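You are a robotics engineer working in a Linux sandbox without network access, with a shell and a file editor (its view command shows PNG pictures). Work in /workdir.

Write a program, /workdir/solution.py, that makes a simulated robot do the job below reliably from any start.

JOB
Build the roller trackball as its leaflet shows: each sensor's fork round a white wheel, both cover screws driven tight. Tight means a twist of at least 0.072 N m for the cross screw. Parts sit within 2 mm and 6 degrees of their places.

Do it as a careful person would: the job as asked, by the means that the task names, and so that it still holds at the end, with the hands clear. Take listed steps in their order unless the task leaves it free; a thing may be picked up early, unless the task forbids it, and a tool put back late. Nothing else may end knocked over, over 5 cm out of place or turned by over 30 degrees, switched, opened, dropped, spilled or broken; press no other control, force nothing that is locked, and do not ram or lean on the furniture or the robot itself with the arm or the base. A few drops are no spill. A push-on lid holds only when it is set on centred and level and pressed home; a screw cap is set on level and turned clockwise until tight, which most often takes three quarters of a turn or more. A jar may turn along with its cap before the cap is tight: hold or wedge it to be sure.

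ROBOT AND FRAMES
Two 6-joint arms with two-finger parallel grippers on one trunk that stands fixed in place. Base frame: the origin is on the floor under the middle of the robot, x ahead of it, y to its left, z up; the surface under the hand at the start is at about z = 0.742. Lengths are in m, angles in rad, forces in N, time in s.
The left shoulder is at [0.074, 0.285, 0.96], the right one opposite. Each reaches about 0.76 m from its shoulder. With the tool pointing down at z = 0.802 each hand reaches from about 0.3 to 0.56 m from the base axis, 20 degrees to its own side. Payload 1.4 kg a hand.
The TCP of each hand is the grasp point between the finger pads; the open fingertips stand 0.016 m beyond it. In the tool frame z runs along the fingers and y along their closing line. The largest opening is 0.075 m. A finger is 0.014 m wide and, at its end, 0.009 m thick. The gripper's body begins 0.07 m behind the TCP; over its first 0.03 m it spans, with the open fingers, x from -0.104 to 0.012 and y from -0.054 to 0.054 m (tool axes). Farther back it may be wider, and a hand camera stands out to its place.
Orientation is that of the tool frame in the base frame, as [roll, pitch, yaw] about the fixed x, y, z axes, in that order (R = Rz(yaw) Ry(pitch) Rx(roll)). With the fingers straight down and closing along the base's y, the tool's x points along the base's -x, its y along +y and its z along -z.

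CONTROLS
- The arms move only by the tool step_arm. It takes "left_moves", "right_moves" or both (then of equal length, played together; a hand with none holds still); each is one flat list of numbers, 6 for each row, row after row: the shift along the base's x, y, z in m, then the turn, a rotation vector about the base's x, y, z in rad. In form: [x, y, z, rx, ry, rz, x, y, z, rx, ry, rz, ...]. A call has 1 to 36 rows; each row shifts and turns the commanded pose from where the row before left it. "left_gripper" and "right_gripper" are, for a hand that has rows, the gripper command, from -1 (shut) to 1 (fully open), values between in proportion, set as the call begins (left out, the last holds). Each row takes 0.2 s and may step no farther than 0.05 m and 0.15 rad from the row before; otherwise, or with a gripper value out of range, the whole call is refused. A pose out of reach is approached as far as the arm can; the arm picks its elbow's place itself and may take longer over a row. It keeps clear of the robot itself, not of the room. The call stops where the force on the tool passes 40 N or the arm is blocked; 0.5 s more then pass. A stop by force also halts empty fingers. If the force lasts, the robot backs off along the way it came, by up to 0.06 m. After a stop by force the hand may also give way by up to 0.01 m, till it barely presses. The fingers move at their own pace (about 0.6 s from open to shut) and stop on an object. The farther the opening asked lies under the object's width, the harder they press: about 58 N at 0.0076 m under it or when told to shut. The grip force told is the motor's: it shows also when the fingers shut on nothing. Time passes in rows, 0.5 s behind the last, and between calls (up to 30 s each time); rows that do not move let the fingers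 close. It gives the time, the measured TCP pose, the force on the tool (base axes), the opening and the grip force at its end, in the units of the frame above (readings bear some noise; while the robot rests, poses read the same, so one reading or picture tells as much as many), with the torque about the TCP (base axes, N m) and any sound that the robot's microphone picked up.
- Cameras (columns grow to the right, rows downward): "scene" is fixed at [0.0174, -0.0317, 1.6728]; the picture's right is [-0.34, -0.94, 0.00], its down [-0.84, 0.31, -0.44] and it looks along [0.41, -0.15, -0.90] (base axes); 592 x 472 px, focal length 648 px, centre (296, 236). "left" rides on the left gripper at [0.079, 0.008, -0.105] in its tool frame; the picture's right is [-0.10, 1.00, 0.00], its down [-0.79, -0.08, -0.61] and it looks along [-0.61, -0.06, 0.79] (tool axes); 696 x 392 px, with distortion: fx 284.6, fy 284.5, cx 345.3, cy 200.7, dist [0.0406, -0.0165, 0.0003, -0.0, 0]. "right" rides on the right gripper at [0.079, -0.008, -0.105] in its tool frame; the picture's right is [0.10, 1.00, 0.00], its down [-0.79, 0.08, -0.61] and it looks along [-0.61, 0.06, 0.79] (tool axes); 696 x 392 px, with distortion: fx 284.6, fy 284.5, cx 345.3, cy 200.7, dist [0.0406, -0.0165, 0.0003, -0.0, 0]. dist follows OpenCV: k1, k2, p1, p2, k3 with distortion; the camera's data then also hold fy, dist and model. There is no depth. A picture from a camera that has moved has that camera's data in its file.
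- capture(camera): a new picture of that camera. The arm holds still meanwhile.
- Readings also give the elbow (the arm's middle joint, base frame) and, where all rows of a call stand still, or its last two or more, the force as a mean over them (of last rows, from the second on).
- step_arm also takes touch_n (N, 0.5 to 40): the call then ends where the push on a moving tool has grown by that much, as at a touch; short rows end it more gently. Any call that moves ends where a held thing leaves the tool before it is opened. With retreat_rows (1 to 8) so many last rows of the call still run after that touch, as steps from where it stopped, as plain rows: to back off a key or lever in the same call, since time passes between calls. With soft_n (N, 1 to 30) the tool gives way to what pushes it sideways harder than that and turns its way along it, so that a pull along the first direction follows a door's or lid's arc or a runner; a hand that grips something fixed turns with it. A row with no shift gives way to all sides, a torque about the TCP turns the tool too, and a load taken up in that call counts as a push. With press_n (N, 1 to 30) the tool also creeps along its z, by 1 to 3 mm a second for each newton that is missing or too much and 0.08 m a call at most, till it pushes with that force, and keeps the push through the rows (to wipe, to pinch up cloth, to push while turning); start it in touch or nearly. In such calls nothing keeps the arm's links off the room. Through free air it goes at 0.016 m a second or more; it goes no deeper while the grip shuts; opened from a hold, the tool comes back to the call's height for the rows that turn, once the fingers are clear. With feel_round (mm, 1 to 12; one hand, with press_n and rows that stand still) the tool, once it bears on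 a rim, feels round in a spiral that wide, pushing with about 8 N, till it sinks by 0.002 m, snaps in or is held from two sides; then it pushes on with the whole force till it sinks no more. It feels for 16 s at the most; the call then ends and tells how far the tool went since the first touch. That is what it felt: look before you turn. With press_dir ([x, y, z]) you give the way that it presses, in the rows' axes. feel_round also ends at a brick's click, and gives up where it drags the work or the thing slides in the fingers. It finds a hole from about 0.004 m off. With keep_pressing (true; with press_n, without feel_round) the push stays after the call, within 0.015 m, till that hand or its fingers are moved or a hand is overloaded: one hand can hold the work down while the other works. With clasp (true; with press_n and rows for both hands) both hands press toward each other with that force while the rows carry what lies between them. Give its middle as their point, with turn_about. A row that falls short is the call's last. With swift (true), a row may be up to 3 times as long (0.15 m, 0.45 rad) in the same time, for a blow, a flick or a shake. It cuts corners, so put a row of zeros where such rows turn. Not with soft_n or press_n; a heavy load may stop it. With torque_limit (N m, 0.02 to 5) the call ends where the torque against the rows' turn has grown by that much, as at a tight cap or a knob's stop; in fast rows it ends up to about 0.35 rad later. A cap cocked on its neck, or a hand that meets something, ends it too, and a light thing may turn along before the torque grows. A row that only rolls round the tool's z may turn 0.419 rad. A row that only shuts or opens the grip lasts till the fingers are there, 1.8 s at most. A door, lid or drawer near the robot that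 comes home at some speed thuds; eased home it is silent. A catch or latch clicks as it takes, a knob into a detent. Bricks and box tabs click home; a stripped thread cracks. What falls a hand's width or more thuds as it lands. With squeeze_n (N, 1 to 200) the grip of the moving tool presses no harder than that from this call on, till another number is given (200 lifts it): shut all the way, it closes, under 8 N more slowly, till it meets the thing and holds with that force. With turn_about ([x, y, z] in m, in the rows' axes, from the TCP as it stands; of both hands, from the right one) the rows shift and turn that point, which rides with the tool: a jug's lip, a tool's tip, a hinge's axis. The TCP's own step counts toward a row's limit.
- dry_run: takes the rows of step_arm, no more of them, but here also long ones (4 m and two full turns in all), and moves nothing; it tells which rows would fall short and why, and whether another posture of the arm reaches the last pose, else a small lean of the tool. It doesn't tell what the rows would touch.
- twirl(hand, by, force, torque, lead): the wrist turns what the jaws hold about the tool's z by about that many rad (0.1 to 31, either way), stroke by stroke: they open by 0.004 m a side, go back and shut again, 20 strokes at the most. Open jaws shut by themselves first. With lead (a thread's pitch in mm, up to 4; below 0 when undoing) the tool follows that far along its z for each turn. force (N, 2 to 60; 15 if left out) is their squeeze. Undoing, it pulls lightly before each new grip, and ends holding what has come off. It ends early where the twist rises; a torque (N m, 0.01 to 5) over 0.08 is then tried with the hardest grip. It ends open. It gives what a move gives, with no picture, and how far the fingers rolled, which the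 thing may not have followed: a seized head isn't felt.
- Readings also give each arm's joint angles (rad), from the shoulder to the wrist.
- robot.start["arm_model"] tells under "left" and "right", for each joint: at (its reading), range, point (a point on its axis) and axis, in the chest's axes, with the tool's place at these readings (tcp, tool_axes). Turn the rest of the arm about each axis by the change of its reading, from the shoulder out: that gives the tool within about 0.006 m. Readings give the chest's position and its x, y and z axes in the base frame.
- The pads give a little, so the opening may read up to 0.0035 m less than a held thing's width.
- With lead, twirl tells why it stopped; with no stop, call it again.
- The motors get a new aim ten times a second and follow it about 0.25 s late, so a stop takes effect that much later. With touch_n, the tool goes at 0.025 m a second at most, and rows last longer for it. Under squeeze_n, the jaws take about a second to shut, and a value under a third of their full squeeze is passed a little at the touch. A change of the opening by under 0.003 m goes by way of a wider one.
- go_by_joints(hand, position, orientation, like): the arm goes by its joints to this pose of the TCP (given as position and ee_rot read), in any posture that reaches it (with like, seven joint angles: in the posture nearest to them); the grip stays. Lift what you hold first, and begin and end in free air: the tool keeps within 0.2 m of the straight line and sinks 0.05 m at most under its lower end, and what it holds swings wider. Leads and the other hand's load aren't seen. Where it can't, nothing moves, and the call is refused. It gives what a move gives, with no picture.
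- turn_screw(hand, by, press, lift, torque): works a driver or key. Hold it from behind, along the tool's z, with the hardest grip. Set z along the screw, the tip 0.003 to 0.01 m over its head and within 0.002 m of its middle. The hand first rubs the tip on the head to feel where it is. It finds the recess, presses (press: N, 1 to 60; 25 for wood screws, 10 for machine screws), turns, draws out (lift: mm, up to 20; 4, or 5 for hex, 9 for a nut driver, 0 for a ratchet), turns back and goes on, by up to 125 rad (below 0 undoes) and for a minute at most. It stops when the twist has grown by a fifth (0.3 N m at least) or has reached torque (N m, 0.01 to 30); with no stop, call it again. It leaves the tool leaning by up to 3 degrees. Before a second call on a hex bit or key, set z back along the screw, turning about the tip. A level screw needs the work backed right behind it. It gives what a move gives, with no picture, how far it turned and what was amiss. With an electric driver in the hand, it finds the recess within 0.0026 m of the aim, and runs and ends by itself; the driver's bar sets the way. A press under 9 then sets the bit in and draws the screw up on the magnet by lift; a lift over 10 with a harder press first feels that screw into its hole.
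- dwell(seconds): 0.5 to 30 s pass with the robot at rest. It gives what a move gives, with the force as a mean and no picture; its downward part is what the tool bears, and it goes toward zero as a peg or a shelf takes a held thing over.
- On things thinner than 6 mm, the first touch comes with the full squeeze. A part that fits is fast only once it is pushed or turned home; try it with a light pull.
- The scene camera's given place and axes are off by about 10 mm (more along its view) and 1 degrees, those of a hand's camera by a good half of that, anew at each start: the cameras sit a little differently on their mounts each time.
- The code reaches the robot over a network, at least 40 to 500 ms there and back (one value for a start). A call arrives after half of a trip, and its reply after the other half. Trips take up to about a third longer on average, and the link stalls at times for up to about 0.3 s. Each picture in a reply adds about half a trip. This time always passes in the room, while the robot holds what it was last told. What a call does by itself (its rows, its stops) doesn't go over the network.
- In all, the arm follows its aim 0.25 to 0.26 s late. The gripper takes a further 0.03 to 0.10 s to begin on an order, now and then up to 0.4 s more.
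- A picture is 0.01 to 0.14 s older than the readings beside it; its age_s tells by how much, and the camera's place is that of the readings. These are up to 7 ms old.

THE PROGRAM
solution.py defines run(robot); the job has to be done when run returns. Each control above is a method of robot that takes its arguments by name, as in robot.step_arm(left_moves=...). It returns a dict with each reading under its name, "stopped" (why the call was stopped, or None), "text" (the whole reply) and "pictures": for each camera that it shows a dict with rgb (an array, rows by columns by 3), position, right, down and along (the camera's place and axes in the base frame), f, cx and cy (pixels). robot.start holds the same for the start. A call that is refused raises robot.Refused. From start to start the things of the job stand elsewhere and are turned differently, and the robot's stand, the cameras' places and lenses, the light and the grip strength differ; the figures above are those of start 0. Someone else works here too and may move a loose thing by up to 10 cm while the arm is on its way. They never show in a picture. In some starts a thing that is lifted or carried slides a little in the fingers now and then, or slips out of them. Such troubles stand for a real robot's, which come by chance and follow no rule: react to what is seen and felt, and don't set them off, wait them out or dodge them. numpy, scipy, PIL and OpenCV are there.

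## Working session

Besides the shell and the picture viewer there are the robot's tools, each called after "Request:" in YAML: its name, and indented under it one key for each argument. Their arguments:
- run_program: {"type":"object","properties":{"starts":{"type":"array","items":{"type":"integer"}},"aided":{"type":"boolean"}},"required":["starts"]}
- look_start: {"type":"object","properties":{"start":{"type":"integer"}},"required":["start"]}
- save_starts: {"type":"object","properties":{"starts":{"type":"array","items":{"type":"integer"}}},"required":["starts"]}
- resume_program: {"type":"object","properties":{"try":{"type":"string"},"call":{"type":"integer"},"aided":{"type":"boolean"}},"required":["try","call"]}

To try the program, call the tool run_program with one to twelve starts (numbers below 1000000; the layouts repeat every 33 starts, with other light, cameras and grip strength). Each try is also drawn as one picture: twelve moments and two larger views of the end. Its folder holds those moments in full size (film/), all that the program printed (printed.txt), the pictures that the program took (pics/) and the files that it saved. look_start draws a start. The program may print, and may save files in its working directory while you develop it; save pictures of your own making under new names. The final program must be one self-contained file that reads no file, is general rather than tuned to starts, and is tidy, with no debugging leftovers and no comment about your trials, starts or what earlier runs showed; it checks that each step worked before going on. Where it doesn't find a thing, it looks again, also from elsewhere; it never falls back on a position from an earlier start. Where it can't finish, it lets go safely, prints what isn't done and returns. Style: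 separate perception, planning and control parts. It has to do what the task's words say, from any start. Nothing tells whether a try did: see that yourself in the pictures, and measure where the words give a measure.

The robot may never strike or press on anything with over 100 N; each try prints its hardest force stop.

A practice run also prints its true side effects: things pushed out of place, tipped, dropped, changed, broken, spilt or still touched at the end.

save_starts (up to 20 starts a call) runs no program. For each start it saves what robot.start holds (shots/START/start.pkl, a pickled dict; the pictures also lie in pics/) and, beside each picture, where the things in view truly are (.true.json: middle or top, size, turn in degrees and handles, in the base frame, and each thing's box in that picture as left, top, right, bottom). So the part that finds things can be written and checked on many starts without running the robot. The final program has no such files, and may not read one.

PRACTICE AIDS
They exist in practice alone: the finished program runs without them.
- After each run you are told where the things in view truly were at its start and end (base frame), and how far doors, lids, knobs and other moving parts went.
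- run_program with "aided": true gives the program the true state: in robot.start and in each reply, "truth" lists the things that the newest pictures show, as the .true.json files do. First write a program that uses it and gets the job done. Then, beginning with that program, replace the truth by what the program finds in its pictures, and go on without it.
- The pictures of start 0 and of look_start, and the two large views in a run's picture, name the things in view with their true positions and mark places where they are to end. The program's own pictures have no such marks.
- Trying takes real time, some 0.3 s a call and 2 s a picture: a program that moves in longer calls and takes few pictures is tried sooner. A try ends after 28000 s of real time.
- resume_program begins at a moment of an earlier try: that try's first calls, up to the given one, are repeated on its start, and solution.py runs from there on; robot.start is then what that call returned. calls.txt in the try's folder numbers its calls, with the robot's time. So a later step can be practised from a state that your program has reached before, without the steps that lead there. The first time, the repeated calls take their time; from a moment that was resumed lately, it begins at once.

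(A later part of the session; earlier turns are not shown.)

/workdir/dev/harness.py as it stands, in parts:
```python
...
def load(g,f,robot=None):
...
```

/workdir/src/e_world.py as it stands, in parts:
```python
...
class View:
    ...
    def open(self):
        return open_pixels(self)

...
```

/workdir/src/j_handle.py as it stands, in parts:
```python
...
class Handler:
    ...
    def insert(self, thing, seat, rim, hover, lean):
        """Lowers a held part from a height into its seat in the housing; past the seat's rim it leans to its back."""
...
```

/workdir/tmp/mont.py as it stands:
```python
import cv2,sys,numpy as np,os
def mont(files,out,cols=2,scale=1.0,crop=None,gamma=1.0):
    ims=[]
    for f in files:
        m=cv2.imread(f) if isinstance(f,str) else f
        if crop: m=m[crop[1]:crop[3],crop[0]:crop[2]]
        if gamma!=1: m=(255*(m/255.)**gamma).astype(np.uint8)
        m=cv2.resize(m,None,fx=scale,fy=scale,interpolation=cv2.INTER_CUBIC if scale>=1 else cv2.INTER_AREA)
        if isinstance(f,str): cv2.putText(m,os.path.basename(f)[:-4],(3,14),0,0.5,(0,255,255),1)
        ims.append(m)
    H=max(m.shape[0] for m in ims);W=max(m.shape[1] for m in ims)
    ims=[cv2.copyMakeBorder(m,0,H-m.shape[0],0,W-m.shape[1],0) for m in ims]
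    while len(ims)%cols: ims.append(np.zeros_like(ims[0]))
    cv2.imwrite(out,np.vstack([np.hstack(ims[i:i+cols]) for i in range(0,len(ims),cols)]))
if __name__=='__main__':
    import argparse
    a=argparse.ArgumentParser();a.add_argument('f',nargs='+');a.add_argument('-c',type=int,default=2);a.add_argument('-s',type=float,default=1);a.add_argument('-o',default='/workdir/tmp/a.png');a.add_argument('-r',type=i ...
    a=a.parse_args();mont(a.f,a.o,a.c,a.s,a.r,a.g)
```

Request:
resume_program:
  try: "040_start0"
  call: 256

```text
start 0: the program ran to its end; ended at 690 s after 31 calls; force stops 0; side effects: tb sensor1 is still touched; picture: runs/042_start0/film.png
truly, at the start (base frame, m): trackball housing middle [0.252, -0.121, 0.762], turned -170.0 degrees; encoder roller middle [0.455, 0.003, 0.76], turned -85.0 degrees; encoder roller middle [0.46, -0.048, 0.76], turned -85.0 degrees; brass idler roller middle [0.459, -0.099, 0.76], turned -85.0 degrees; optical fork sensor middle [0.405, -0.294, 0.756], turned -95.0 degrees; optical fork sensor middle [0.455, -0.341, 0.756], turned 134.0 degrees; red ball middle [0.501, -0.164, 0.775], turned 95.0 degrees; trackball cover middle [0.275, -0.279, 0.757], turned -102.0 degrees; cross screw middle [0.435, -0.148, 0.758], turned 95.0 degrees; cross screw middle [0.439, -0.19, 0.758], turned 95.0 degrees; blue screwdriver middle [0.285, -0.005, 0.757], turned -8.0 degrees; white trackball middle [0.348, -0.402, 0.76], turned 75.0 degrees; blue plug middle [0.298, 0.131, 0.748], turned -90.0 degrees; red plug middle [0.253, 0.131, 0.748], turned -90.0 degrees; yellow parts tray middle [0.348, -0.402, 0.75], turned 75.0 degrees; yellow plug middle [0.343, 0.131, 0.748], turned -90.0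 degrees
truly, at the end (base frame, m): trackball housing middle [0.347, -0.131, 0.762], turned 25.0 degrees; encoder roller middle [0.328, -0.147, 0.76], turned -153.0 degrees; encoder roller middle [0.343, -0.106, 0.763], turned 35.0 degrees; brass idler roller middle [0.37, -0.14, 0.76], turned -20.0 degrees; optical fork sensor middle [0.494, -0.337, 0.75], turned 15.0 degrees; optical fork sensor middle [0.325, -0.171, 0.791], turned 114.0 degrees; red ball middle [0.5, -0.162, 0.775], turned 95.0 degrees; trackball cover middle [0.275, -0.279, 0.757], turned -102.0 degrees; cross screw middle [0.439, -0.187, 0.758], turned 95.0 degrees; blue screwdriver middle [0.285, -0.005, 0.757], turned -8.0 degrees; yellow plug middle [0.343, 0.131, 0.748], turned -90.0 degrees; blue plug middle [0.298, 0.131, 0.748], turned -90.0 degrees; roller rest middle [0.469, -0.086, 0.751], turned -85.0 degrees; red plug middle [0.253, 0.131, 0.748], turned -90.0 degrees; green plug middle [0.208, 0.131, 0.748], turned -90.0 degrees; trackball leaflet middle [0.697, -0.147, 0.875], turned -92.0 degrees
reached the end: 287 calls, 5 pictures, t 690, real 51
```

```bash
cd /workdir; grep -v "obs \| move" runs/042_start0/trace.txt | cut -c1-160
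```

```text
#259 go_by_joints: None {'time': 645.2}
  #260 jaws None -> 15.1 58.2N
resynced [-0.1 -2.6 5.6 -0.7 0.3 -2.3] lag [-0.4  2.1  1.5 -3.6  1.1  0.6] F [0.1, -0.6, 2.3]
[[ 2.9 -5.3 -4.3 -5.   4.   4. ]
 [10.3 27.1 18.9 18.9 18.3 17.2]] [0.4 0.3 2.3 0.3 1.5 0. ] [ 0.3 -0.2  0.8] [ 223.6 -219.5  868.9]
up 2 [0.1 -2.7 7.0 -0.7 0.4 -2.3] lag [ 0.8 -5.8 -3.9 -2.8  1.5  2. ] F [0.1, -0.1, -0.1]
  back 1 [0.2 -1.1 8.1 -0.7 0.3 -2.1] lag [ 1.  -1.6 -5.  -6.   3.3  5.1] F [0.1, -0.6, -0.7]
  back 2 [0.5 -2.6 8.0 -1.0 0.3 -2.4] lag [-0.7 -4.2 -1.3 -1.7  1.1 -1.6] F [0.1, 0.2, 0.5]
  back 4 [0.5 -0.1 7.8 -1.0 0.2 -2.4] lag [-0.2 -3.3 -2.7  0.1  2.8 -1.2] F [0.2, 0.5, 0.9]
  back 6 [-0.3 -0.1 9.9 -1.6 0.3 -2.2] lag [ 0.6  5.4 -3.6  2.4  1.7  2.8] F [-0.6, -0.1, 0.2]
up 4 [0.7 -1.9 9.2 -0.6 0.3 -2.0] lag [-1.7 -1.4 -5.2 -2.1  3.2  1.6] F [0.2, 0.1, -1.2]
  back 1 [-0.4 -0.4 9.4 -0.7 0.3 -2.3] lag [ 0.2  2.  -9.5 -0.   1.4  0.1] F [0.3, -0.4, -0.4]
  back 2 [0.3 -0.8 9.7 -0.7 0.2 -2.1] lag [-0.7 -0.8 -3.9 -3.7  4.3  1.8] F [-0.8, -0.1, -0.2]
  back 4 [-0.6 -1.2 9.0 -1.3 0.4 -2.5] lag [-0.2 -1.5 -6.6 10.   0.1 -1.8] F [-0.5, 0.9, -1.0]
  back 6 [0.4 0.0 9.8 -1.2 0.3 -2.0] lag [-2.2 -3.7 -0.2  5.6  2.3  2.2] F [0.7, 1.2, 0.2]
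up 10 [-0.4 -2.0 15.3 -0.2 0.2 -2.3] lag [  2.1  -7.2   5.  -11.1   4.    2.3] F [0.9, 0.2, -0.4]
  back 1 [-1.0 -2.2 15.1 -0.8 0.6 -2.4] lag [-0.  -4.1 -0.9  0.8 -4.1 -1.6] F [-0.9, 1.0, -1.0]
  back 2 [1.1 0.8 15.2 -0.5 0.2 -2.1] lag [-2.7 -2.6 -3.4 -3.1  1.  -1.2] F [-0.8, -0.3, 1.2]
  back 4 [-0.6 -0.2 14.6 -0.9 0.2 -2.1] lag [ 1.9 -8.1  0.4  4.5  2.4  4. ] F [0.7, 0.1, 0.3]
  back 6 [0.3 3.2 14.6 -0.5 0.4 -2.1] lag [ -3.2 -10.8   3.   -1.2  -1.8   0.6] F [0.2, 0.7, -1.0]
up 25 [-0.4 -2.3 31.0 -0.5 0.3 -2.4] lag [-0.3 -7.6  4.2 -7.9 -0.8 -0.1] F [2.3, 0.5, -0.1]
  back 1 [0.5 -0.8 31.1 -0.6 0.2 -2.1] lag [-2.4 -4.   0.3 -6.4  1.3  1.6] F [-1.4, -0.2, -0.2]
  back 2 [-0.8 -1.6 30.5 -0.9 0.2 -2.3] lag [ 2.  -6.2  1.3 -0.6  2.   3.6] F [0.2, 0.2, 0.3]
  back 4 [-0.9 2.7 30.4 -0.6 0.3 -2.6] lag [ 3.  -3.4 -3.1 -2.9  0.7  0.3] F [-1.1, -0.2, -1.1]
  back 6 [-1.1 2.6 30.6 -0.7 0.4 -2.3] lag [ 3.  -7.6  3.2 -3.4 -0.2  3.6] F [-0.3, 1.0, -1.1]
```

```bash
cd /workdir && cat dev/lib.py | head -40; ls -la runs/036_*/log.pkl runs/038_*/log.pkl | awk '{print $5,$9}'; python - <<'EOF'
import sys;sys.path.insert(0,'/workdir/dev')
from lib import *
import harness
np.set_printoptions(precision=1,suppress=True,linewidth=200)
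for s in (0,2,3,5,7,8,10,12):
    fs=sorted(glob.glob(f'/workdir/runs/040_start{s}/ck_*.pkl'),key=lambda f:int(f.split('_')[-2]))
    for f in [fs[2],fs[4],f'/workdir/runs/040_start{s}/end.pkl']:
        j=harness.load(vars(sys.modules['lib']),open(f,'rb'))
        print(s,f.split('/')[-1][:6],'R',(j.arms['right'].friction.T*1e3).ravel(),'L',(j.arms['left'].friction.T*1e3)[1])
EOF
```

```text
import sys,glob,pickle,json,os
sys.path.insert(0,'/workdir/tmp')
from mont import mont
for _f in sorted(glob.glob('/workdir/src/[a-y]_*.py')): exec(compile(open(_f).read(),_f,'exec'))
np.set_printoptions(precision=2,suppress=True,linewidth=200)
def shot(s): return pickle.load(open(f'/workdir/shots/{s}/start.pkl','rb'))
def truths(s):
    T={}
    for c in ('scene','left','right'):
        for t in json.load(open(f'/workdir/shots/{s}/pics/000_{c}.true.json'))['things']: T[(t['name'],tuple(t['centre']))]=t
    return list(T.values())
def rpose(r,h): return pose(r[h+'_position'],Rotation.from_euler('xyz',r[h+'_ee_rot']).as_matrix())
def draw(pic,items,scale=3,roi=None,gamma=0.7,show=None):
    im=(255*np.clip(pic.rgb[:,:,::-1],0,1)**gamma).astype(np.uint8)
    E=[Edges(pic,s,f,[(a,b) for a,b,*_ in items if b is not f],u[0] if u else f[:3,2]) for s,f,*u in items[:show]]
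    if roi is None:
        px=E[0].pixels;roi=[*np.maximum(px.min(0)-8,0).astype(int),*(px.max(0)+8).astype(int)]
    im=cv2.resize(im[roi[1]:roi[3],roi[0]:roi[2]],None,fx=scale,fy=scale,interpolation=cv2.INTER_CUBIC)
    for e in E:
        if len(e.index)==0: continue
        e.search(1.5,0)
        for p,w,o in zip(e.pixels,e.weights,e.offsets):
            c=(0,0,255) if w>0.4 and abs(o)<0.8 else (255,0,255)
            cv2.circle(im,tuple(np.rint(((p-roi[:2]+0.5)*scale-0.5)*16).astype(int)),(8 if scale<2 else 16) if scale<5 else 24,c,-1,cv2.LINE_AA,4)
    return im
39041057 runs/036_start0/log.pkl
11856787 runs/036_start1/log.pkl
39785262 runs/036_start10/log.pkl
40195114 runs/036_start2/log.pkl
28187809 runs/036_start5/log.pkl
11864717 runs/036_start8/log.pkl
28493126 runs/036_start9/log.pkl
11523655 runs/038_start1/log.pkl
11133763 runs/038_start3/log.pkl
11144192 runs/038_start5/log.pkl
0 ck_2_4 R [-1.8 -3.2 -1.   3.   2.  -4.  11.8 29.3 15.9 14.8 15.1 12.3] L [12.1 27.6 14.9 15.5 16.4 17.2]
0 ck_4_1 R [-0.8 -6.2 -5.1  2.  -1.2 -1.5 10.8 28.3 16.9 15.2 15.7 14.7] L [11.3 28.6 14.1 17.  14.9 16.3]
0 end.pk R [ 2.9 -5.3 -4.3 -5.   4.   4.  10.3 27.1 18.9 18.9 18.3 17.2] L [ 8.8 28.2 12.9 16.8 16.1 16.5]
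2 ck_2_4 R [-0.3 -2.8 -0.6 -4.3  1.7  2.3 10.8 28.9 15.4 18.9 12.9 16.8] L [11.  25.3 15.9 16.3 13.6 10.6]
2 ck_4_1 R [-0.  -6.5 -2.9  1.   1.5  1.5 10.8 26.3 16.6 18.8 13.3 15. ] L [12.4 26.2 14.8 15.7 16.7 13.4]
2 end.pk R [-3.4 -2.1 -3.4 -0.5 -4.  -3.2 10.8 30.2 20.6 17.7 13.1 16.8] L [12.2 26.4 15.9 16.5 16.  13. ]
3 ck_2_4 R [-1.5 -8.3  4.2 -5.2 -2.5 -0.5 12.6 26.5 13.3 13.6 11.2 11.8] L [11.2 25.9 19.2 16.7 17.  16.5]
3 ck_4_1 R [ 0.5 -4.6 -1.  -1.8 -0.6  2.4 11.3 26.9 14.1 13.2 13.  11.4] L [10.3 27.  18.  18.2 18.1 17.2]
3 end.pk R [ 3.6 -3.5 -2.7 -1.9  4.   4.   8.1 27.3 12.6 10.9 12.8 12.5] L [ 9.5 25.8 17.7 14.8 15.8 14.5]
5 ck_2_2 R [-0.9 -4.  -2.2 -0.5  0.7 -0.1  8.8 26.8 16.  17.6 13.  13.6] L [ 9.4 23.7 14.1 16.6 16.2 12.1]
5 ck_4_1 R [-0.4 -4.1 -5.9  1.1  0.1 -1.3  9.9 26.5 18.  18.9 11.8 13.1] L [ 9.3 24.2 15.6 15.  15.8 15.7]
5 end.pk R [ 0.6 -8.1  0.4 -2.3 -0.4 -2.6  8.6 26.5 15.9 18.  10.5 15.1] L [11.5 25.8 17.2 16.1 17.4 14.2]
7 ck_2_4 R [ 1.1 -4.  -3.8  2.4 -1.4 -0.4  9.7 27.1 17.1 16.7 13.7 14.5] L [10.1 26.3 19.7 13.5 14.  12.5]
7 ck_4_1 R [ 0.6 -3.3 -3.7  1.4 -2.8  1.2  8.8 27.9 18.4 15.5 15.2 13.4] L [10.  25.9 19.3 14.9 12.9 11.6]
7 end.pk R [-0.6 -6.2  1.3 -2.7 -0.7 -1.8  8.7 25.3 19.1 17.7 13.8 14.3] L [11.3 26.9 16.6 13.9 15.6 11. ]
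8 ck_2_4 R [ 0.5 -4.5 -1.5  1.3 -1.1  1.2  9.4 26.  18.  15.3 14.7 14. ] L [ 9.8 29.2 16.1 12.  12.1 14.9]
8 ck_4_1 R [ 0.7 -4.  -4.2  0.2  0.1 -0.1  9.8 26.4 16.4 17.9 13.8 15. ] L [ 8.3 25.3 18.3 14.6 13.2 14. ]
8 end.pk R [-2.  -4.3 -1.6 -0.9 -1.5 -0.5 12.1 24.6 14.9 16.  14.8 15.8] L [11.1 23.2 14.1 11.1 13.  15.3]
10 ck_2_7 R [-1.4 -5.2 -0.2 -6.   1.   0.   9.2 27.3 17.8 15.  15.9 17.2] L [10.5 24.6 14.3 12.4 15.7 13.9]
10 ck_4_1 R [-2.3 -7.2 -0.3 -5.3  0.8  0.5  7.9 26.4 19.5 18.  14.2 17. ] L [11.1 26.5 14.9 13.5 14.7 12.6]
10 end.pk R [-1.5 -2.8 -0.7 -4.3 -1.4 -0.7  9.5 26.1 17.4 15.6 13.3 14.8] L [10.9 25.9 16.  15.6 12.3 14.2]
12 ck_2_4 R [-0.3 -1.7 -2.8  0.1  1.3 -0.3  8.7 29.3 17.1 14.3 15.3 14.7] L [ 7.6 21.4 11.1 12.9 13.5 11.8]
12 ck_4_1 R [ 0.5 -5.2 -2.4  0.4 -0.6  3.6  9.1 25.1 19.4 16.8 17.3 13. ] L [ 7.3 26.  12.3 13.7 15.8 13.6]
12 end.pk R [ 2.1 -5.9 -3.6  0.3  1.8  0.6  7.9 26.  16.7 15.8 15.  13.8] L [ 6.4 25.9 14.2 15.2 15.2 13.2]
```

```bash
cd /workdir; ls; wc -l src/*; cat dev/build.sh; cat dev/trailer.py
```

```text
__pycache__
dev
pics
runs
shots
solution.py
src
start0
tmp
   209 src/a_geometry.py
   125 src/b_shapes.py
    86 src/c_chain.py
   181 src/d_match.py
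   247 src/e_world.py
   160 src/f_search.py
   136 src/g_survey.py
   321 src/h_plan.py
   211 src/i_arm.py
   355 src/j_handle.py
   190 src/k_job.py
  2221 total
#!/bin/bash
# usage: dev/build.sh 'dict(resume=...,stop=...)'   (no argument: dev build from the start)
cd /workdir; cat src/[a-y]_*.py dev/trailer.py > solution.py; echo "_DEV = ${1:-dict()}" >> solution.py; python -m py_compile solution.py && python -m pyflakes solution.py 2>/dev/null | grep -v "import" | head


# ---- development only ----
import sys as _sys
_sys.path.insert(0, "/workdir/dev")
import harness as _harness
def run(robot):
    _harness.run(globals(), robot, **_DEV)
```

```bash
cd /workdir; cat src/h_plan.py
```

```text
# ======================================================================================
# Planning
# ======================================================================================

class Trouble(Exception):
    """A step cannot go on as planned."""


def tool_down(x, y, z, yaw=0.0, pitch=0.0):
    """A tool's pose with the fingers down; a pitch (degrees) swings them away from the camera's side."""
    return flat(x, y, yaw * DEG, z) @ turn(y=np.pi - pitch * DEG)


def lattice(xs, ys, zs, spacing):
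    """Points on the faces of a box, no farther apart than a spacing (all in mm), the face at its greatest z first."""
    axes = [np.linspace(high, low, int(abs(high - low) / spacing) + 2) for low, high in (zs, ys, xs)]
    points = np.array(list(itertools.product(*axes)))[:, ::-1]
    return points[((points == points.min(0)) | (points == points.max(0))).any(1)] * MM


@functools.lru_cache(maxsize=None)
def finger_skin(opening):
    """Points on the solid of the fingers, which is stepped and stouter than they look, at an opening in mm."""
    steps = [((-7, 6.5), 9.4, (8, 16), 3.5), ((-35, 6), 9.4, (4, 8), 3.5), ((-35, 6), 9.4, (-12, -4), 8),
             ((-55, 6), 18.2, (-20, -12.5), 7), ((-92, 6), 24.4, (-56, -33), 13)]
    return np.vstack([lattice(xs, (way * opening / 2, way * (opening / 2 + thickness)), zs, spacing)
                      for xs, thickness, zs, spacing in steps for way in (1, -1)])


@functools.lru_cache(maxsize=None)
def body_skins(name):
    """Points on a hand's body, its wrist and its camera, in the tool's frame."""
    return [lattice((-104, 12), (-54, 54), (-100, -62), 25), lattice((-100, 45), (-60, 60), (-135, -100), 40),
            lattice((-84, -4), (-40, 40), (-200, -135), 42), lattice((-94, 6), (-50, 50), (-270, -200), 75),
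            lattice((54, 104), np.array([-25, 25]) + (8 if name == "left" else -8), (-130, -80), 26)]


def hand_skin(name, opening):
    return np.vstack([finger_skin(opening), *body_skins(name)])


@functools.lru_cache(maxsize=None)
def hand_solid(name, opening):
    return Shape([(points / MM, "finger") for points in (finger_skin(opening), *body_skins(name))], 100)


class Grip:
    """A way to hold a thing: the tool's pose in its frame, and its width between the pads."""

    def __init__(self, frame, width, opening, cost=0.0):
        self.frame, self.width, self.opening, self.cost = frame, width, opening, cost


def pinch(point, depth, yaw, pitch, tilt=0.0):
    """The tool's pose that pinches a point (mm), with the fingertips reaching a depth below it."""
    along = 15 - (depth - 5 * abs(np.sin(pitch * DEG))) / np.cos(pitch * DEG)
    return spot(*point, yaw) @ turn(x=tilt * DEG) @ turn(y=np.pi - pitch * DEG) @ spot(1, 0, -along)


@functools.lru_cache(maxsize=None)
def grips_of(shape):
    """The grips from above on each kind of part."""
    pitches, round_about = (-10, 0, 10, 20, 30, 40), range(0, 360, 15)
    if shape in (ENCODER, IDLER):
        grips = [(pinch((0, 0, 0), 4.5, yaw, pitch, tilt), 11.6, 7, abs(tilt) / 40)
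                 for yaw in (0, 180) for pitch in pitches for tilt in (-24, -12, 0, 12, 24)]
    elif shape is SENSOR:
        grips = [(pinch((0, 0, 27.9 - reach / 2), reach / 2, yaw, pitch), 16 if yaw % 180 else 9.6, 7, (11 - reach) / 5)
                 for yaw in range(0, 360, 90) for pitch in (-30, -20, *pitches) for reach in (7.5, 11)]
    elif shape is BALL:
        grips = [(pinch((0, 0, 0), 8, yaw, pitch), 50.4, 12, 0) for yaw in round_about for pitch in pitches]
    elif shape is COVER:
        grips = [(pinch((0, 0, 28.2), 3.0, yaw, pitch), 57.8, 10, 1 - np.cos(4 * yaw * DEG))
                 for yaw in round_about for pitch in pitches[:-1]]
    elif shape is SCREW:
        grips = [(pinch((0, 0, -2), 4, yaw, pitch), 9, 8, 0) for yaw in round_about for pitch in pitches]
    elif shape is DRIVER:
        grips = [(pinch((-18, 0, 0), 7, 0, pitch), 26.5, 16, 0) for pitch in (-22, -15, -8, 0)]
    else:
        grips = [(spot(0, 0, 0, side) @ pinch((53.15, along, 16), 6, yaw, pitch), 5.7, 8, abs(along) / 10)
                 for side in range(0, 360, 90) for along in (-8, 0, 8) for yaw in (90, 270) for pitch in pitches[:-1]]
        grips += [(pinch((*hole, 34.5), 5.5, yaw, pitch), 14, 10, 1) for hole in SCREW_HOLES for yaw in (45, 225) for pitch in pitches[:-1]]
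    return [Grip(frame, width * MM, (width + margin) * MM, cost) for frame, width, margin, cost in grips
            if shape.gap(apply(frame, finger_skin(round(width + 2))), 2 * MM).min() > 0.6 * MM]


# Held aslant like this, the screwdriver points at the wrist, which then stays in place while it turns the screwdriver.
DRIVING_GRIP = Grip(spot(-50, 0, 0) @ turn(y=np.pi / 2) @ turn(z=np.pi / 2) @ turn(y=-14.2 * DEG) @ spot(2, 0, 0), 30 * MM, 52 * MM)


def symmetries_of(shape):
    """The turns of a part that make no difference to how it sits."""
    spins = [turn(x=tilt * DEG) for tilt in (-24, -12, 0, 12, 24)]
    if shape in (ENCODER, IDLER):
        return spins + [turn(z=np.pi) @ spin for spin in spins if shape is IDLER]
    return [turn(z=yaw * DEG) for yaw in range(0, 360, {BALL: 15, SCREW: 15, COVER: 180}.get(shape, 360))]


class Planner:
    """Judges poses by reach and clearance, and chooses grips and ways."""

    ROOM = 14 * MM
    HOVER = 35 * MM
    SCREW_REACH = 0.385

    def __init__(self, world, survey):
        self.world, self.survey = world, survey

    def clearance(self, points, skipped=None, added=()):
        """For each set of points, the least distance from the table, the things on it and the wall."""
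        cloud = points.reshape(-1, 3)
        heights = self.survey.heights[CHART.cells(cloud)]
        gaps = np.minimum((cloud[:, 2] - TABLE - heights) * np.where(heights > 0.04, 0.35, 1), np.minimum(cloud[:, 1] - self.survey.wall, self.ROOM))
        low = np.flatnonzero(cloud[:, 2] < TABLE + 0.09)
        for thing in [*self.world.present(), *added]:
            if not isinstance(thing.root(), Hand) and skipped not in (thing, thing.root()):
                gaps[low] = np.minimum(gaps[low], thing.shape.gap(apply(inverse(thing.where()), cloud[low]), self.ROOM))
        return gaps.reshape(points.shape[:-1]).min(-1)

    def distance_from(self, hand, points):
        """For each set of points, how far it keeps from a hand and what that holds, beyond a margin."""
        bodies = [(hand_solid(hand.name, round(hand.opening / MM)), hand.where())]
        bodies += [(thing.shape, thing.where()) for thing in self.world.present() if thing.carrier is hand]
        gaps = np.min([shape.gap(apply(inverse(frame), points.reshape(-1, 3)), 2 * self.ROOM) for shape, frame in bodies], 0)
        return gaps.reshape(points.shape[:-1]).min(-1) - self.ROOM

    def reach_cost(self, hand, joints):
        """Grows toward the joints' limits and toward the robot's own stand; infinite beyond them."""
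        read = hand.read_of(joints)
        leeway, costs = hand.chain.leeway(read), np.full(joints.shape[:-1], np.inf)
        within = leeway > 0.06
        points = apply(hand.chain.tool_at(read[within]), np.vstack([finger_skin(75)[::40], np.vstack(body_skins(hand.name))[::2]]))
        stand = np.maximum(points[..., 0] - 0.17, points[..., 2] - 0.862).min(-1)
        costs[within] = (np.maximum(0.3 - leeway[within], 0) / 0.15) ** 2 \
            + np.where(stand > 0.008, (np.maximum(0.025 - stand, 0) / 0.012) ** 2, np.inf)
        return costs

    def ease(self, hand, tools, lift=HOVER):
        """The cost of reaching each of some tool poses from a height above it."""
        joints = hand.chain.solve(tools)
        costs = self.reach_cost(hand, joints)
        within = np.isfinite(costs)
        costs[within] = np.maximum(costs[within], self.reach_cost(hand, hand.chain.solve(shift(z=lift) @ tools[within])))
        return costs + (1 + tools[..., 2, 2]) * 8 + 0.15 * joints[..., 5] ** 2

    def room_cost(self, hand, tool, grip, thing, added=()):
        """The cost of the narrow places round a hand that takes or leaves a thing."""
        cloud = np.vstack([finger_skin(round(grip.width / MM)), hand_skin(hand.name, round(grip.opening / MM))])
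        room = self.clearance(apply(tool, cloud), thing, added)
        return (max(6 * MM - room, 0) / (2 * MM)) ** 2 if room > 0.5 * MM else np.inf

    def takings(self, thing, hands=HANDS):
        """The (cost, hand, grip) by which a thing can be taken, or the grip that holds it now."""
        if isinstance(thing.carrier, Hand):
            return [(0.0, thing.carrier, Grip(inverse(thing.frame), thing.grip.width, thing.grip.opening))]
        grips = grips_of(thing.shape)
        tools = thing.where() @ np.array([grip.frame for grip in grips])
        found = [(cost + grip.cost + self.room_cost(hand, tool, grip, thing), hand, grip)
                 for hand in (self.world.hands[name] for name in hands)
                 for cost, tool, grip in zip(self.ease(hand, tools), tools, grips) if cost < 12]
        return [taking for taking in found if np.isfinite(taking[0])]

    def transfer(self, thing, seats, extra=0.0, lift=HOVER, hands=HANDS):
        """The best (cost, hand, grip, seat's index) for bringing a thing to one of some seats."""
        seats = np.array(seats)
        options = [(cost, hand, grip, index) for taking, hand, grip in self.takings(thing, hands)
                   for index, cost in enumerate(taking + extra + self.ease(hand, seats @ grip.frame, lift)) if cost < np.inf]
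        best = (np.inf, None, None, None)
        for cost, hand, grip, index in sorted(options, key=lambda option: option[0])[:400]:
            if cost < best[0] - 0.3:
                cost += self.room_cost(hand, seats[index] @ grip.frame, grip, thing)
                best = min(best, (cost, hand, grip, index), key=lambda option: option[0])
        return best

    def free_poses(self, thing, places, yaws, margin):
        """The level poses, of some places and yaws, at which a thing has bare table under and round it."""
        free = self.survey.bare & (self.survey.heights == 0)
        for other in self.world.present():
            if other.carrier is None and other is not thing:
                free &= ~footprint(other)
        low, high = thing.shape.corners.min(0) - margin, thing.shape.corners.max(0) + margin
        base = np.array([(x, y, 0) for x in np.linspace(low[0], high[0], 17) for y in np.linspace(low[1], high[1], 17)])
        poses = np.array([flat(*place, yaw) for place in places for yaw in yaws])
        return poses[free[CHART.cells(apply(poses, base))].all(1)]

    def relay(self, thing, seat):
        """Where to stand a part down so that it can be taken anew by a grip that suits its seat."""
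        places = itertools.product(np.arange(0.26, 0.47, 0.025), np.arange(-0.36, 0.15, 0.025))
        poses = self.free_poses(thing, places, np.arange(0, 360, 30) * DEG, 20 * MM)
        onward = np.full(len(poses), np.inf)
        for hand, grip in itertools.product(self.world.hands.values(), grips_of(thing.shape)):
            cost = grip.cost + self.ease(hand, (seat @ grip.frame)[None])[0]
            if cost < 6 and len(poses):
                cost += self.room_cost(hand, seat @ grip.frame, grip, thing)
                onward = np.minimum(onward, cost + self.ease(hand, poses @ grip.frame))
        if not np.isfinite(onward).any():
            raise Trouble(f"no place to regrip the {thing.name}")
        return poses, onward + np.linalg.norm(poses[:, :2, 3] - thing.where()[:2, 3], axis=1) * 2

    def fitting_costs(self, thing, seat, fitted, moves):
        """The cost of bringing a part to its seat among fitted ones, for each of some moves of the housing."""
        costs = np.full(len(moves), np.inf)
        takings = sorted(self.takings(thing), key=lambda taking: taking[0])
        for name in HANDS:
            hand, options = self.world.hands[name], []
            for cost, _, grip in [taking for taking in takings if taking[1] is hand][:16]:
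                for symmetry in symmetries_of(thing.shape):
                    tool = seat @ symmetry @ grip.frame
                    options.append((cost + self.room_cost(hand, tool, grip, thing, fitted), tool))
            for cost, tool in sorted(options, key=lambda option: option[0])[:30]:
                open_to_gain = cost < costs
                costs[open_to_gain] = np.minimum(costs[open_to_gain], cost + self.ease(hand, moves[open_to_gain] @ tool))
        return costs

    def stations(self, housing, groups):
        """Poses for the housing, its own first, and what the job costs at each; groups are (parts, seats)."""
        here = housing.where()
        places = [here[:2, 3], *itertools.product(np.arange(0.27, 0.42, 0.02), np.arange(-0.26, 0.0, 0.02))]
        poses = self.free_poses(housing, places, yaw_of(here) + np.arange(0, 360, 15) * DEG, 5 * MM)
        poses = np.array([here] + [here @ turn(z=k * np.pi / 2) for k in (1, 2, 3)] + list(poses[::1 + len(poses) // 400]))
        costs = (np.maximum(self.screw_reach(poses) - self.SCREW_REACH, 0) / 0.018) ** 2
        fitted, moves = [], poses @ inverse(here)
        for parts, seats in groups:
            fitted += [Thing("fitted", parts[0].shape, seat, housing) for seat in seats]
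            table = [[np.minimum(self.fitting_costs(part, here @ seat, [other for other in fitted if other.frame is not seat], moves),
                                 8 if part.shape is SENSOR else 50) for seat in seats] for part in parts]
            costs += np.min([sum(row[index] for row, index in zip(table, order))
                             for order in itertools.permutations(range(len(seats)), len(parts))], 0)
        return poses, costs

    def screw_reach(self, poses):
        """How far the farther screw is from the right arm's base, for poses of the housing."""
        holes = apply(poses, np.c_[SCREW_HOLES, (0, 0)] * MM)
        return np.linalg.norm((holes - self.world.hands["right"].chain.base)[..., :2], axis=-1).max(-1)

    def vantage(self, place):
        """The hand, and its pose, for a close look at a place."""
        sights = [(x, z, yaw, pitch) for x in (0, 35, 70) for z in (60, 95, 130) for yaw in range(0, 360, 30)
                  for pitch in (-10, 10, 30)]
        tools = np.array([tool_down(*place, yaw, pitch) @ spot(-x, 0, -z) for x, z, yaw, pitch in sights])
        options = [(cost + z / 25 + x / 70 + 0.5 * (hand.name == "left"), hand, tool) for hand in self.world.hands.values()
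                   for cost, tool, (x, z, _, _) in zip(self.ease(hand, tools, 0), tools, sights) if cost < np.inf]
        for _, hand, tool in sorted(options, key=lambda option: option[0]):
            if self.clearance(apply(tool, hand_skin(hand.name, 75))) > 0.9 * self.ROOM:
                return hand, tool
        raise Trouble("a place is out of sight")

    def side_views(self, thing, tip, drop):
        """Poses, the best first, from which the free hand sees the tip of a held thing and the housing under it."""
        holder, hand, housing = thing.carrier, self.world.other(thing.carrier), self.world.things["housing"]
        target = apply(holder.where(), tip)
        marks = apply(thing.where(), thing.shape.points)
        marks = marks[np.linalg.norm(marks - target, axis=1) < 0.06]
        marks = marks[::1 + len(marks) // 60]
        eyes = np.array([target + rotation((0, 0, bearing * DEG)) @ rotation((0, -rise * DEG, 0)) @ [distance, 0, 0]
                         for bearing in range(0, 360, 20) for rise in (27, 36, 46, 56) for distance in (0.16, 0.19, 0.225, 0.27)])
        across = np.linalg.norm(np.cross(unit(eyes - target), unit(apply(holder.where(), holder.mount[:3, 3]) - target)), axis=1)
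        clear = np.array([np.mean(holder.shape().cast(eye, unit(points - eye))[0] > np.linalg.norm(points - eye, axis=1))
                          for points in [apply(inverse(holder.where()), marks)] for eye in apply(inverse(holder.where()), eyes)])
        blur = np.linalg.norm(eyes - target, axis=1) / 0.04 / np.maximum(across * clear, 0.01)
        turns = np.array([(turn(z=yaw * DEG) @ turn(x=tilt * DEG) @ tool_down(0, 0, 0, 0, pitch) @ hand.mount)[:3, :3]
                          for yaw in range(0, 360, 20) for pitch in (-15, 5, 25) for tilt in (-25, 0, 25)])
        aims = np.einsum("tij,ei->etj", turns, unit(target - eyes))
        eye, way = np.nonzero((aims[..., 2] > 0.72) & (blur[:, None] < 25))
        cameras = np.tile(np.eye(4), (len(eye), 1, 1))
        cameras[:, :3, :3], cameras[:, :3, 3] = turns[way], eyes[eye]
        tools, view = cameras @ inverse(hand.mount), View(hand, hand.first_picture)
        costs = blur[eye] + self.reach_cost(hand, hand.chain.solve(tools))
        for points, weight in ((marks, 20), (apply(housing.where(), housing.shape.points[::40]), 6)):
            costs += weight * (1 - view.takes_in((points - eyes[eye, None]) @ turns[way]).mean(1))
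        own_side = (apply(tools, hand.chain.wrist[None])[:, 0] - apply(holder.where(), holder.chain.wrist))[:, 1] / hand.chain.base[1]
        costs[own_side < 0.25] = np.inf
        for tool in tools[np.argsort(costs)[:min(1500, np.sum(costs < 30))]]:
            cloud = apply(tool, hand_skin(hand.name, 75))
            if min(self.distance_from(holder, np.vstack([cloud, cloud + drop * UP])), self.clearance(cloud)) > 0.9 * self.ROOM:
                yield tool

    def lifted(self, hand, joints, height):
        """Joint angles that raise the tool, drawing it in toward the shoulder where the reach needs it."""
        tool = hand.chain.tool_at(joints)
        inward = unit((hand.chain.base - tool[:3, 3]) * [1, 1, 0])
        ways = [(1, 0), (1, 0.4), (1, 0.8), (1, 1.4), (0.5, 0.7), (0.5, 1.4), (0.2, 0.6), (0, 0)]
        tries = hand.chain.solve(np.array([pose(height * (up * UP + share * inward)) @ tool for up, share in ways]))
        return tries[(np.minimum(self.reach_cost(hand, tries), 50) + [0, 0.5, 1, 1.5, 4, 5, 8, 12]
                      + 100 * (hand.chain.leeway(hand.read_of(tries)) < 0)).argmin()]

    def driving(self, hand, tip, place):
        """The tool's pose, at the start of half a turn, that has a held driver's tip at a place and the wrist over it."""
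        outward, axis = place - hand.chain.base, unit(tip - hand.chain.wrist)
        upright = tool_down(*place, np.arctan2(outward[1], outward[0]) / DEG + 90)
        return upright @ turn(*np.cross(axis, UP) / np.sinc(np.arccos(axis[2]) / np.pi)) @ pose(-tip)

    def way(self, hand, goal):
        """Joint angles to pass through, from where a hand is to a goal, clear of everything."""
        if hand.chain.leeway(hand.read_of(goal)) < -0.02:
            raise Trouble(f"the {hand.name} hand cannot reach that far")
        start, opening = hand.joints(), round(hand.opening / MM)
        cloud = [hand_skin(hand.name, opening)[::2]]
        cloud += [apply(thing.frame, thing.shape.points[::1 + len(thing.shape.points) // 150])
                  for thing in self.world.present() if thing.carrier is hand]
        home = hand.chain.solve(pose(hand.chain.base) @ turn(z=(start[0] + goal[0]) / 2) @ tool_down(0.29, 0, 0.93))
        home[5] = (start[5] + goal[5]) / 2
        best, least = None, np.inf
        for height, detour in itertools.chain(itertools.product((0, 0.03, 0.06, 0.1), [[]]), [(0.04, [home])]):
            stations = [start, self.lifted(hand, start, height), *detour, self.lifted(hand, goal, height), goal] \
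                if height else [start, goal]
            path = np.vstack([np.linspace(a, b, 3 + int(np.abs(b - a).max() / 0.06)) for a, b in zip(stations, stations[1:])])
            swept = apply(hand.chain.tool_at(path), np.vstack(cloud))
            room = np.minimum(self.clearance(swept), self.distance_from(self.world.other(hand), swept))
            allowed = min(room[0], room[-1], self.ROOM)
            cost = 20 * height + len(detour) + np.maximum(allowed - room, 0).max() / (2 * MM) \
                + 100 * np.isinf(self.reach_cost(hand, path[2:-1])).any() + 100 * (room.min() < min(allowed, 2 * MM) - MM)
            if cost < least:
                best, least = stations[1:], cost
            if least <= 20 * (height + 0.03):
                break
        if least > 100:
            raise Trouble(f"no clear way for the {hand.name} hand")
        return best
```

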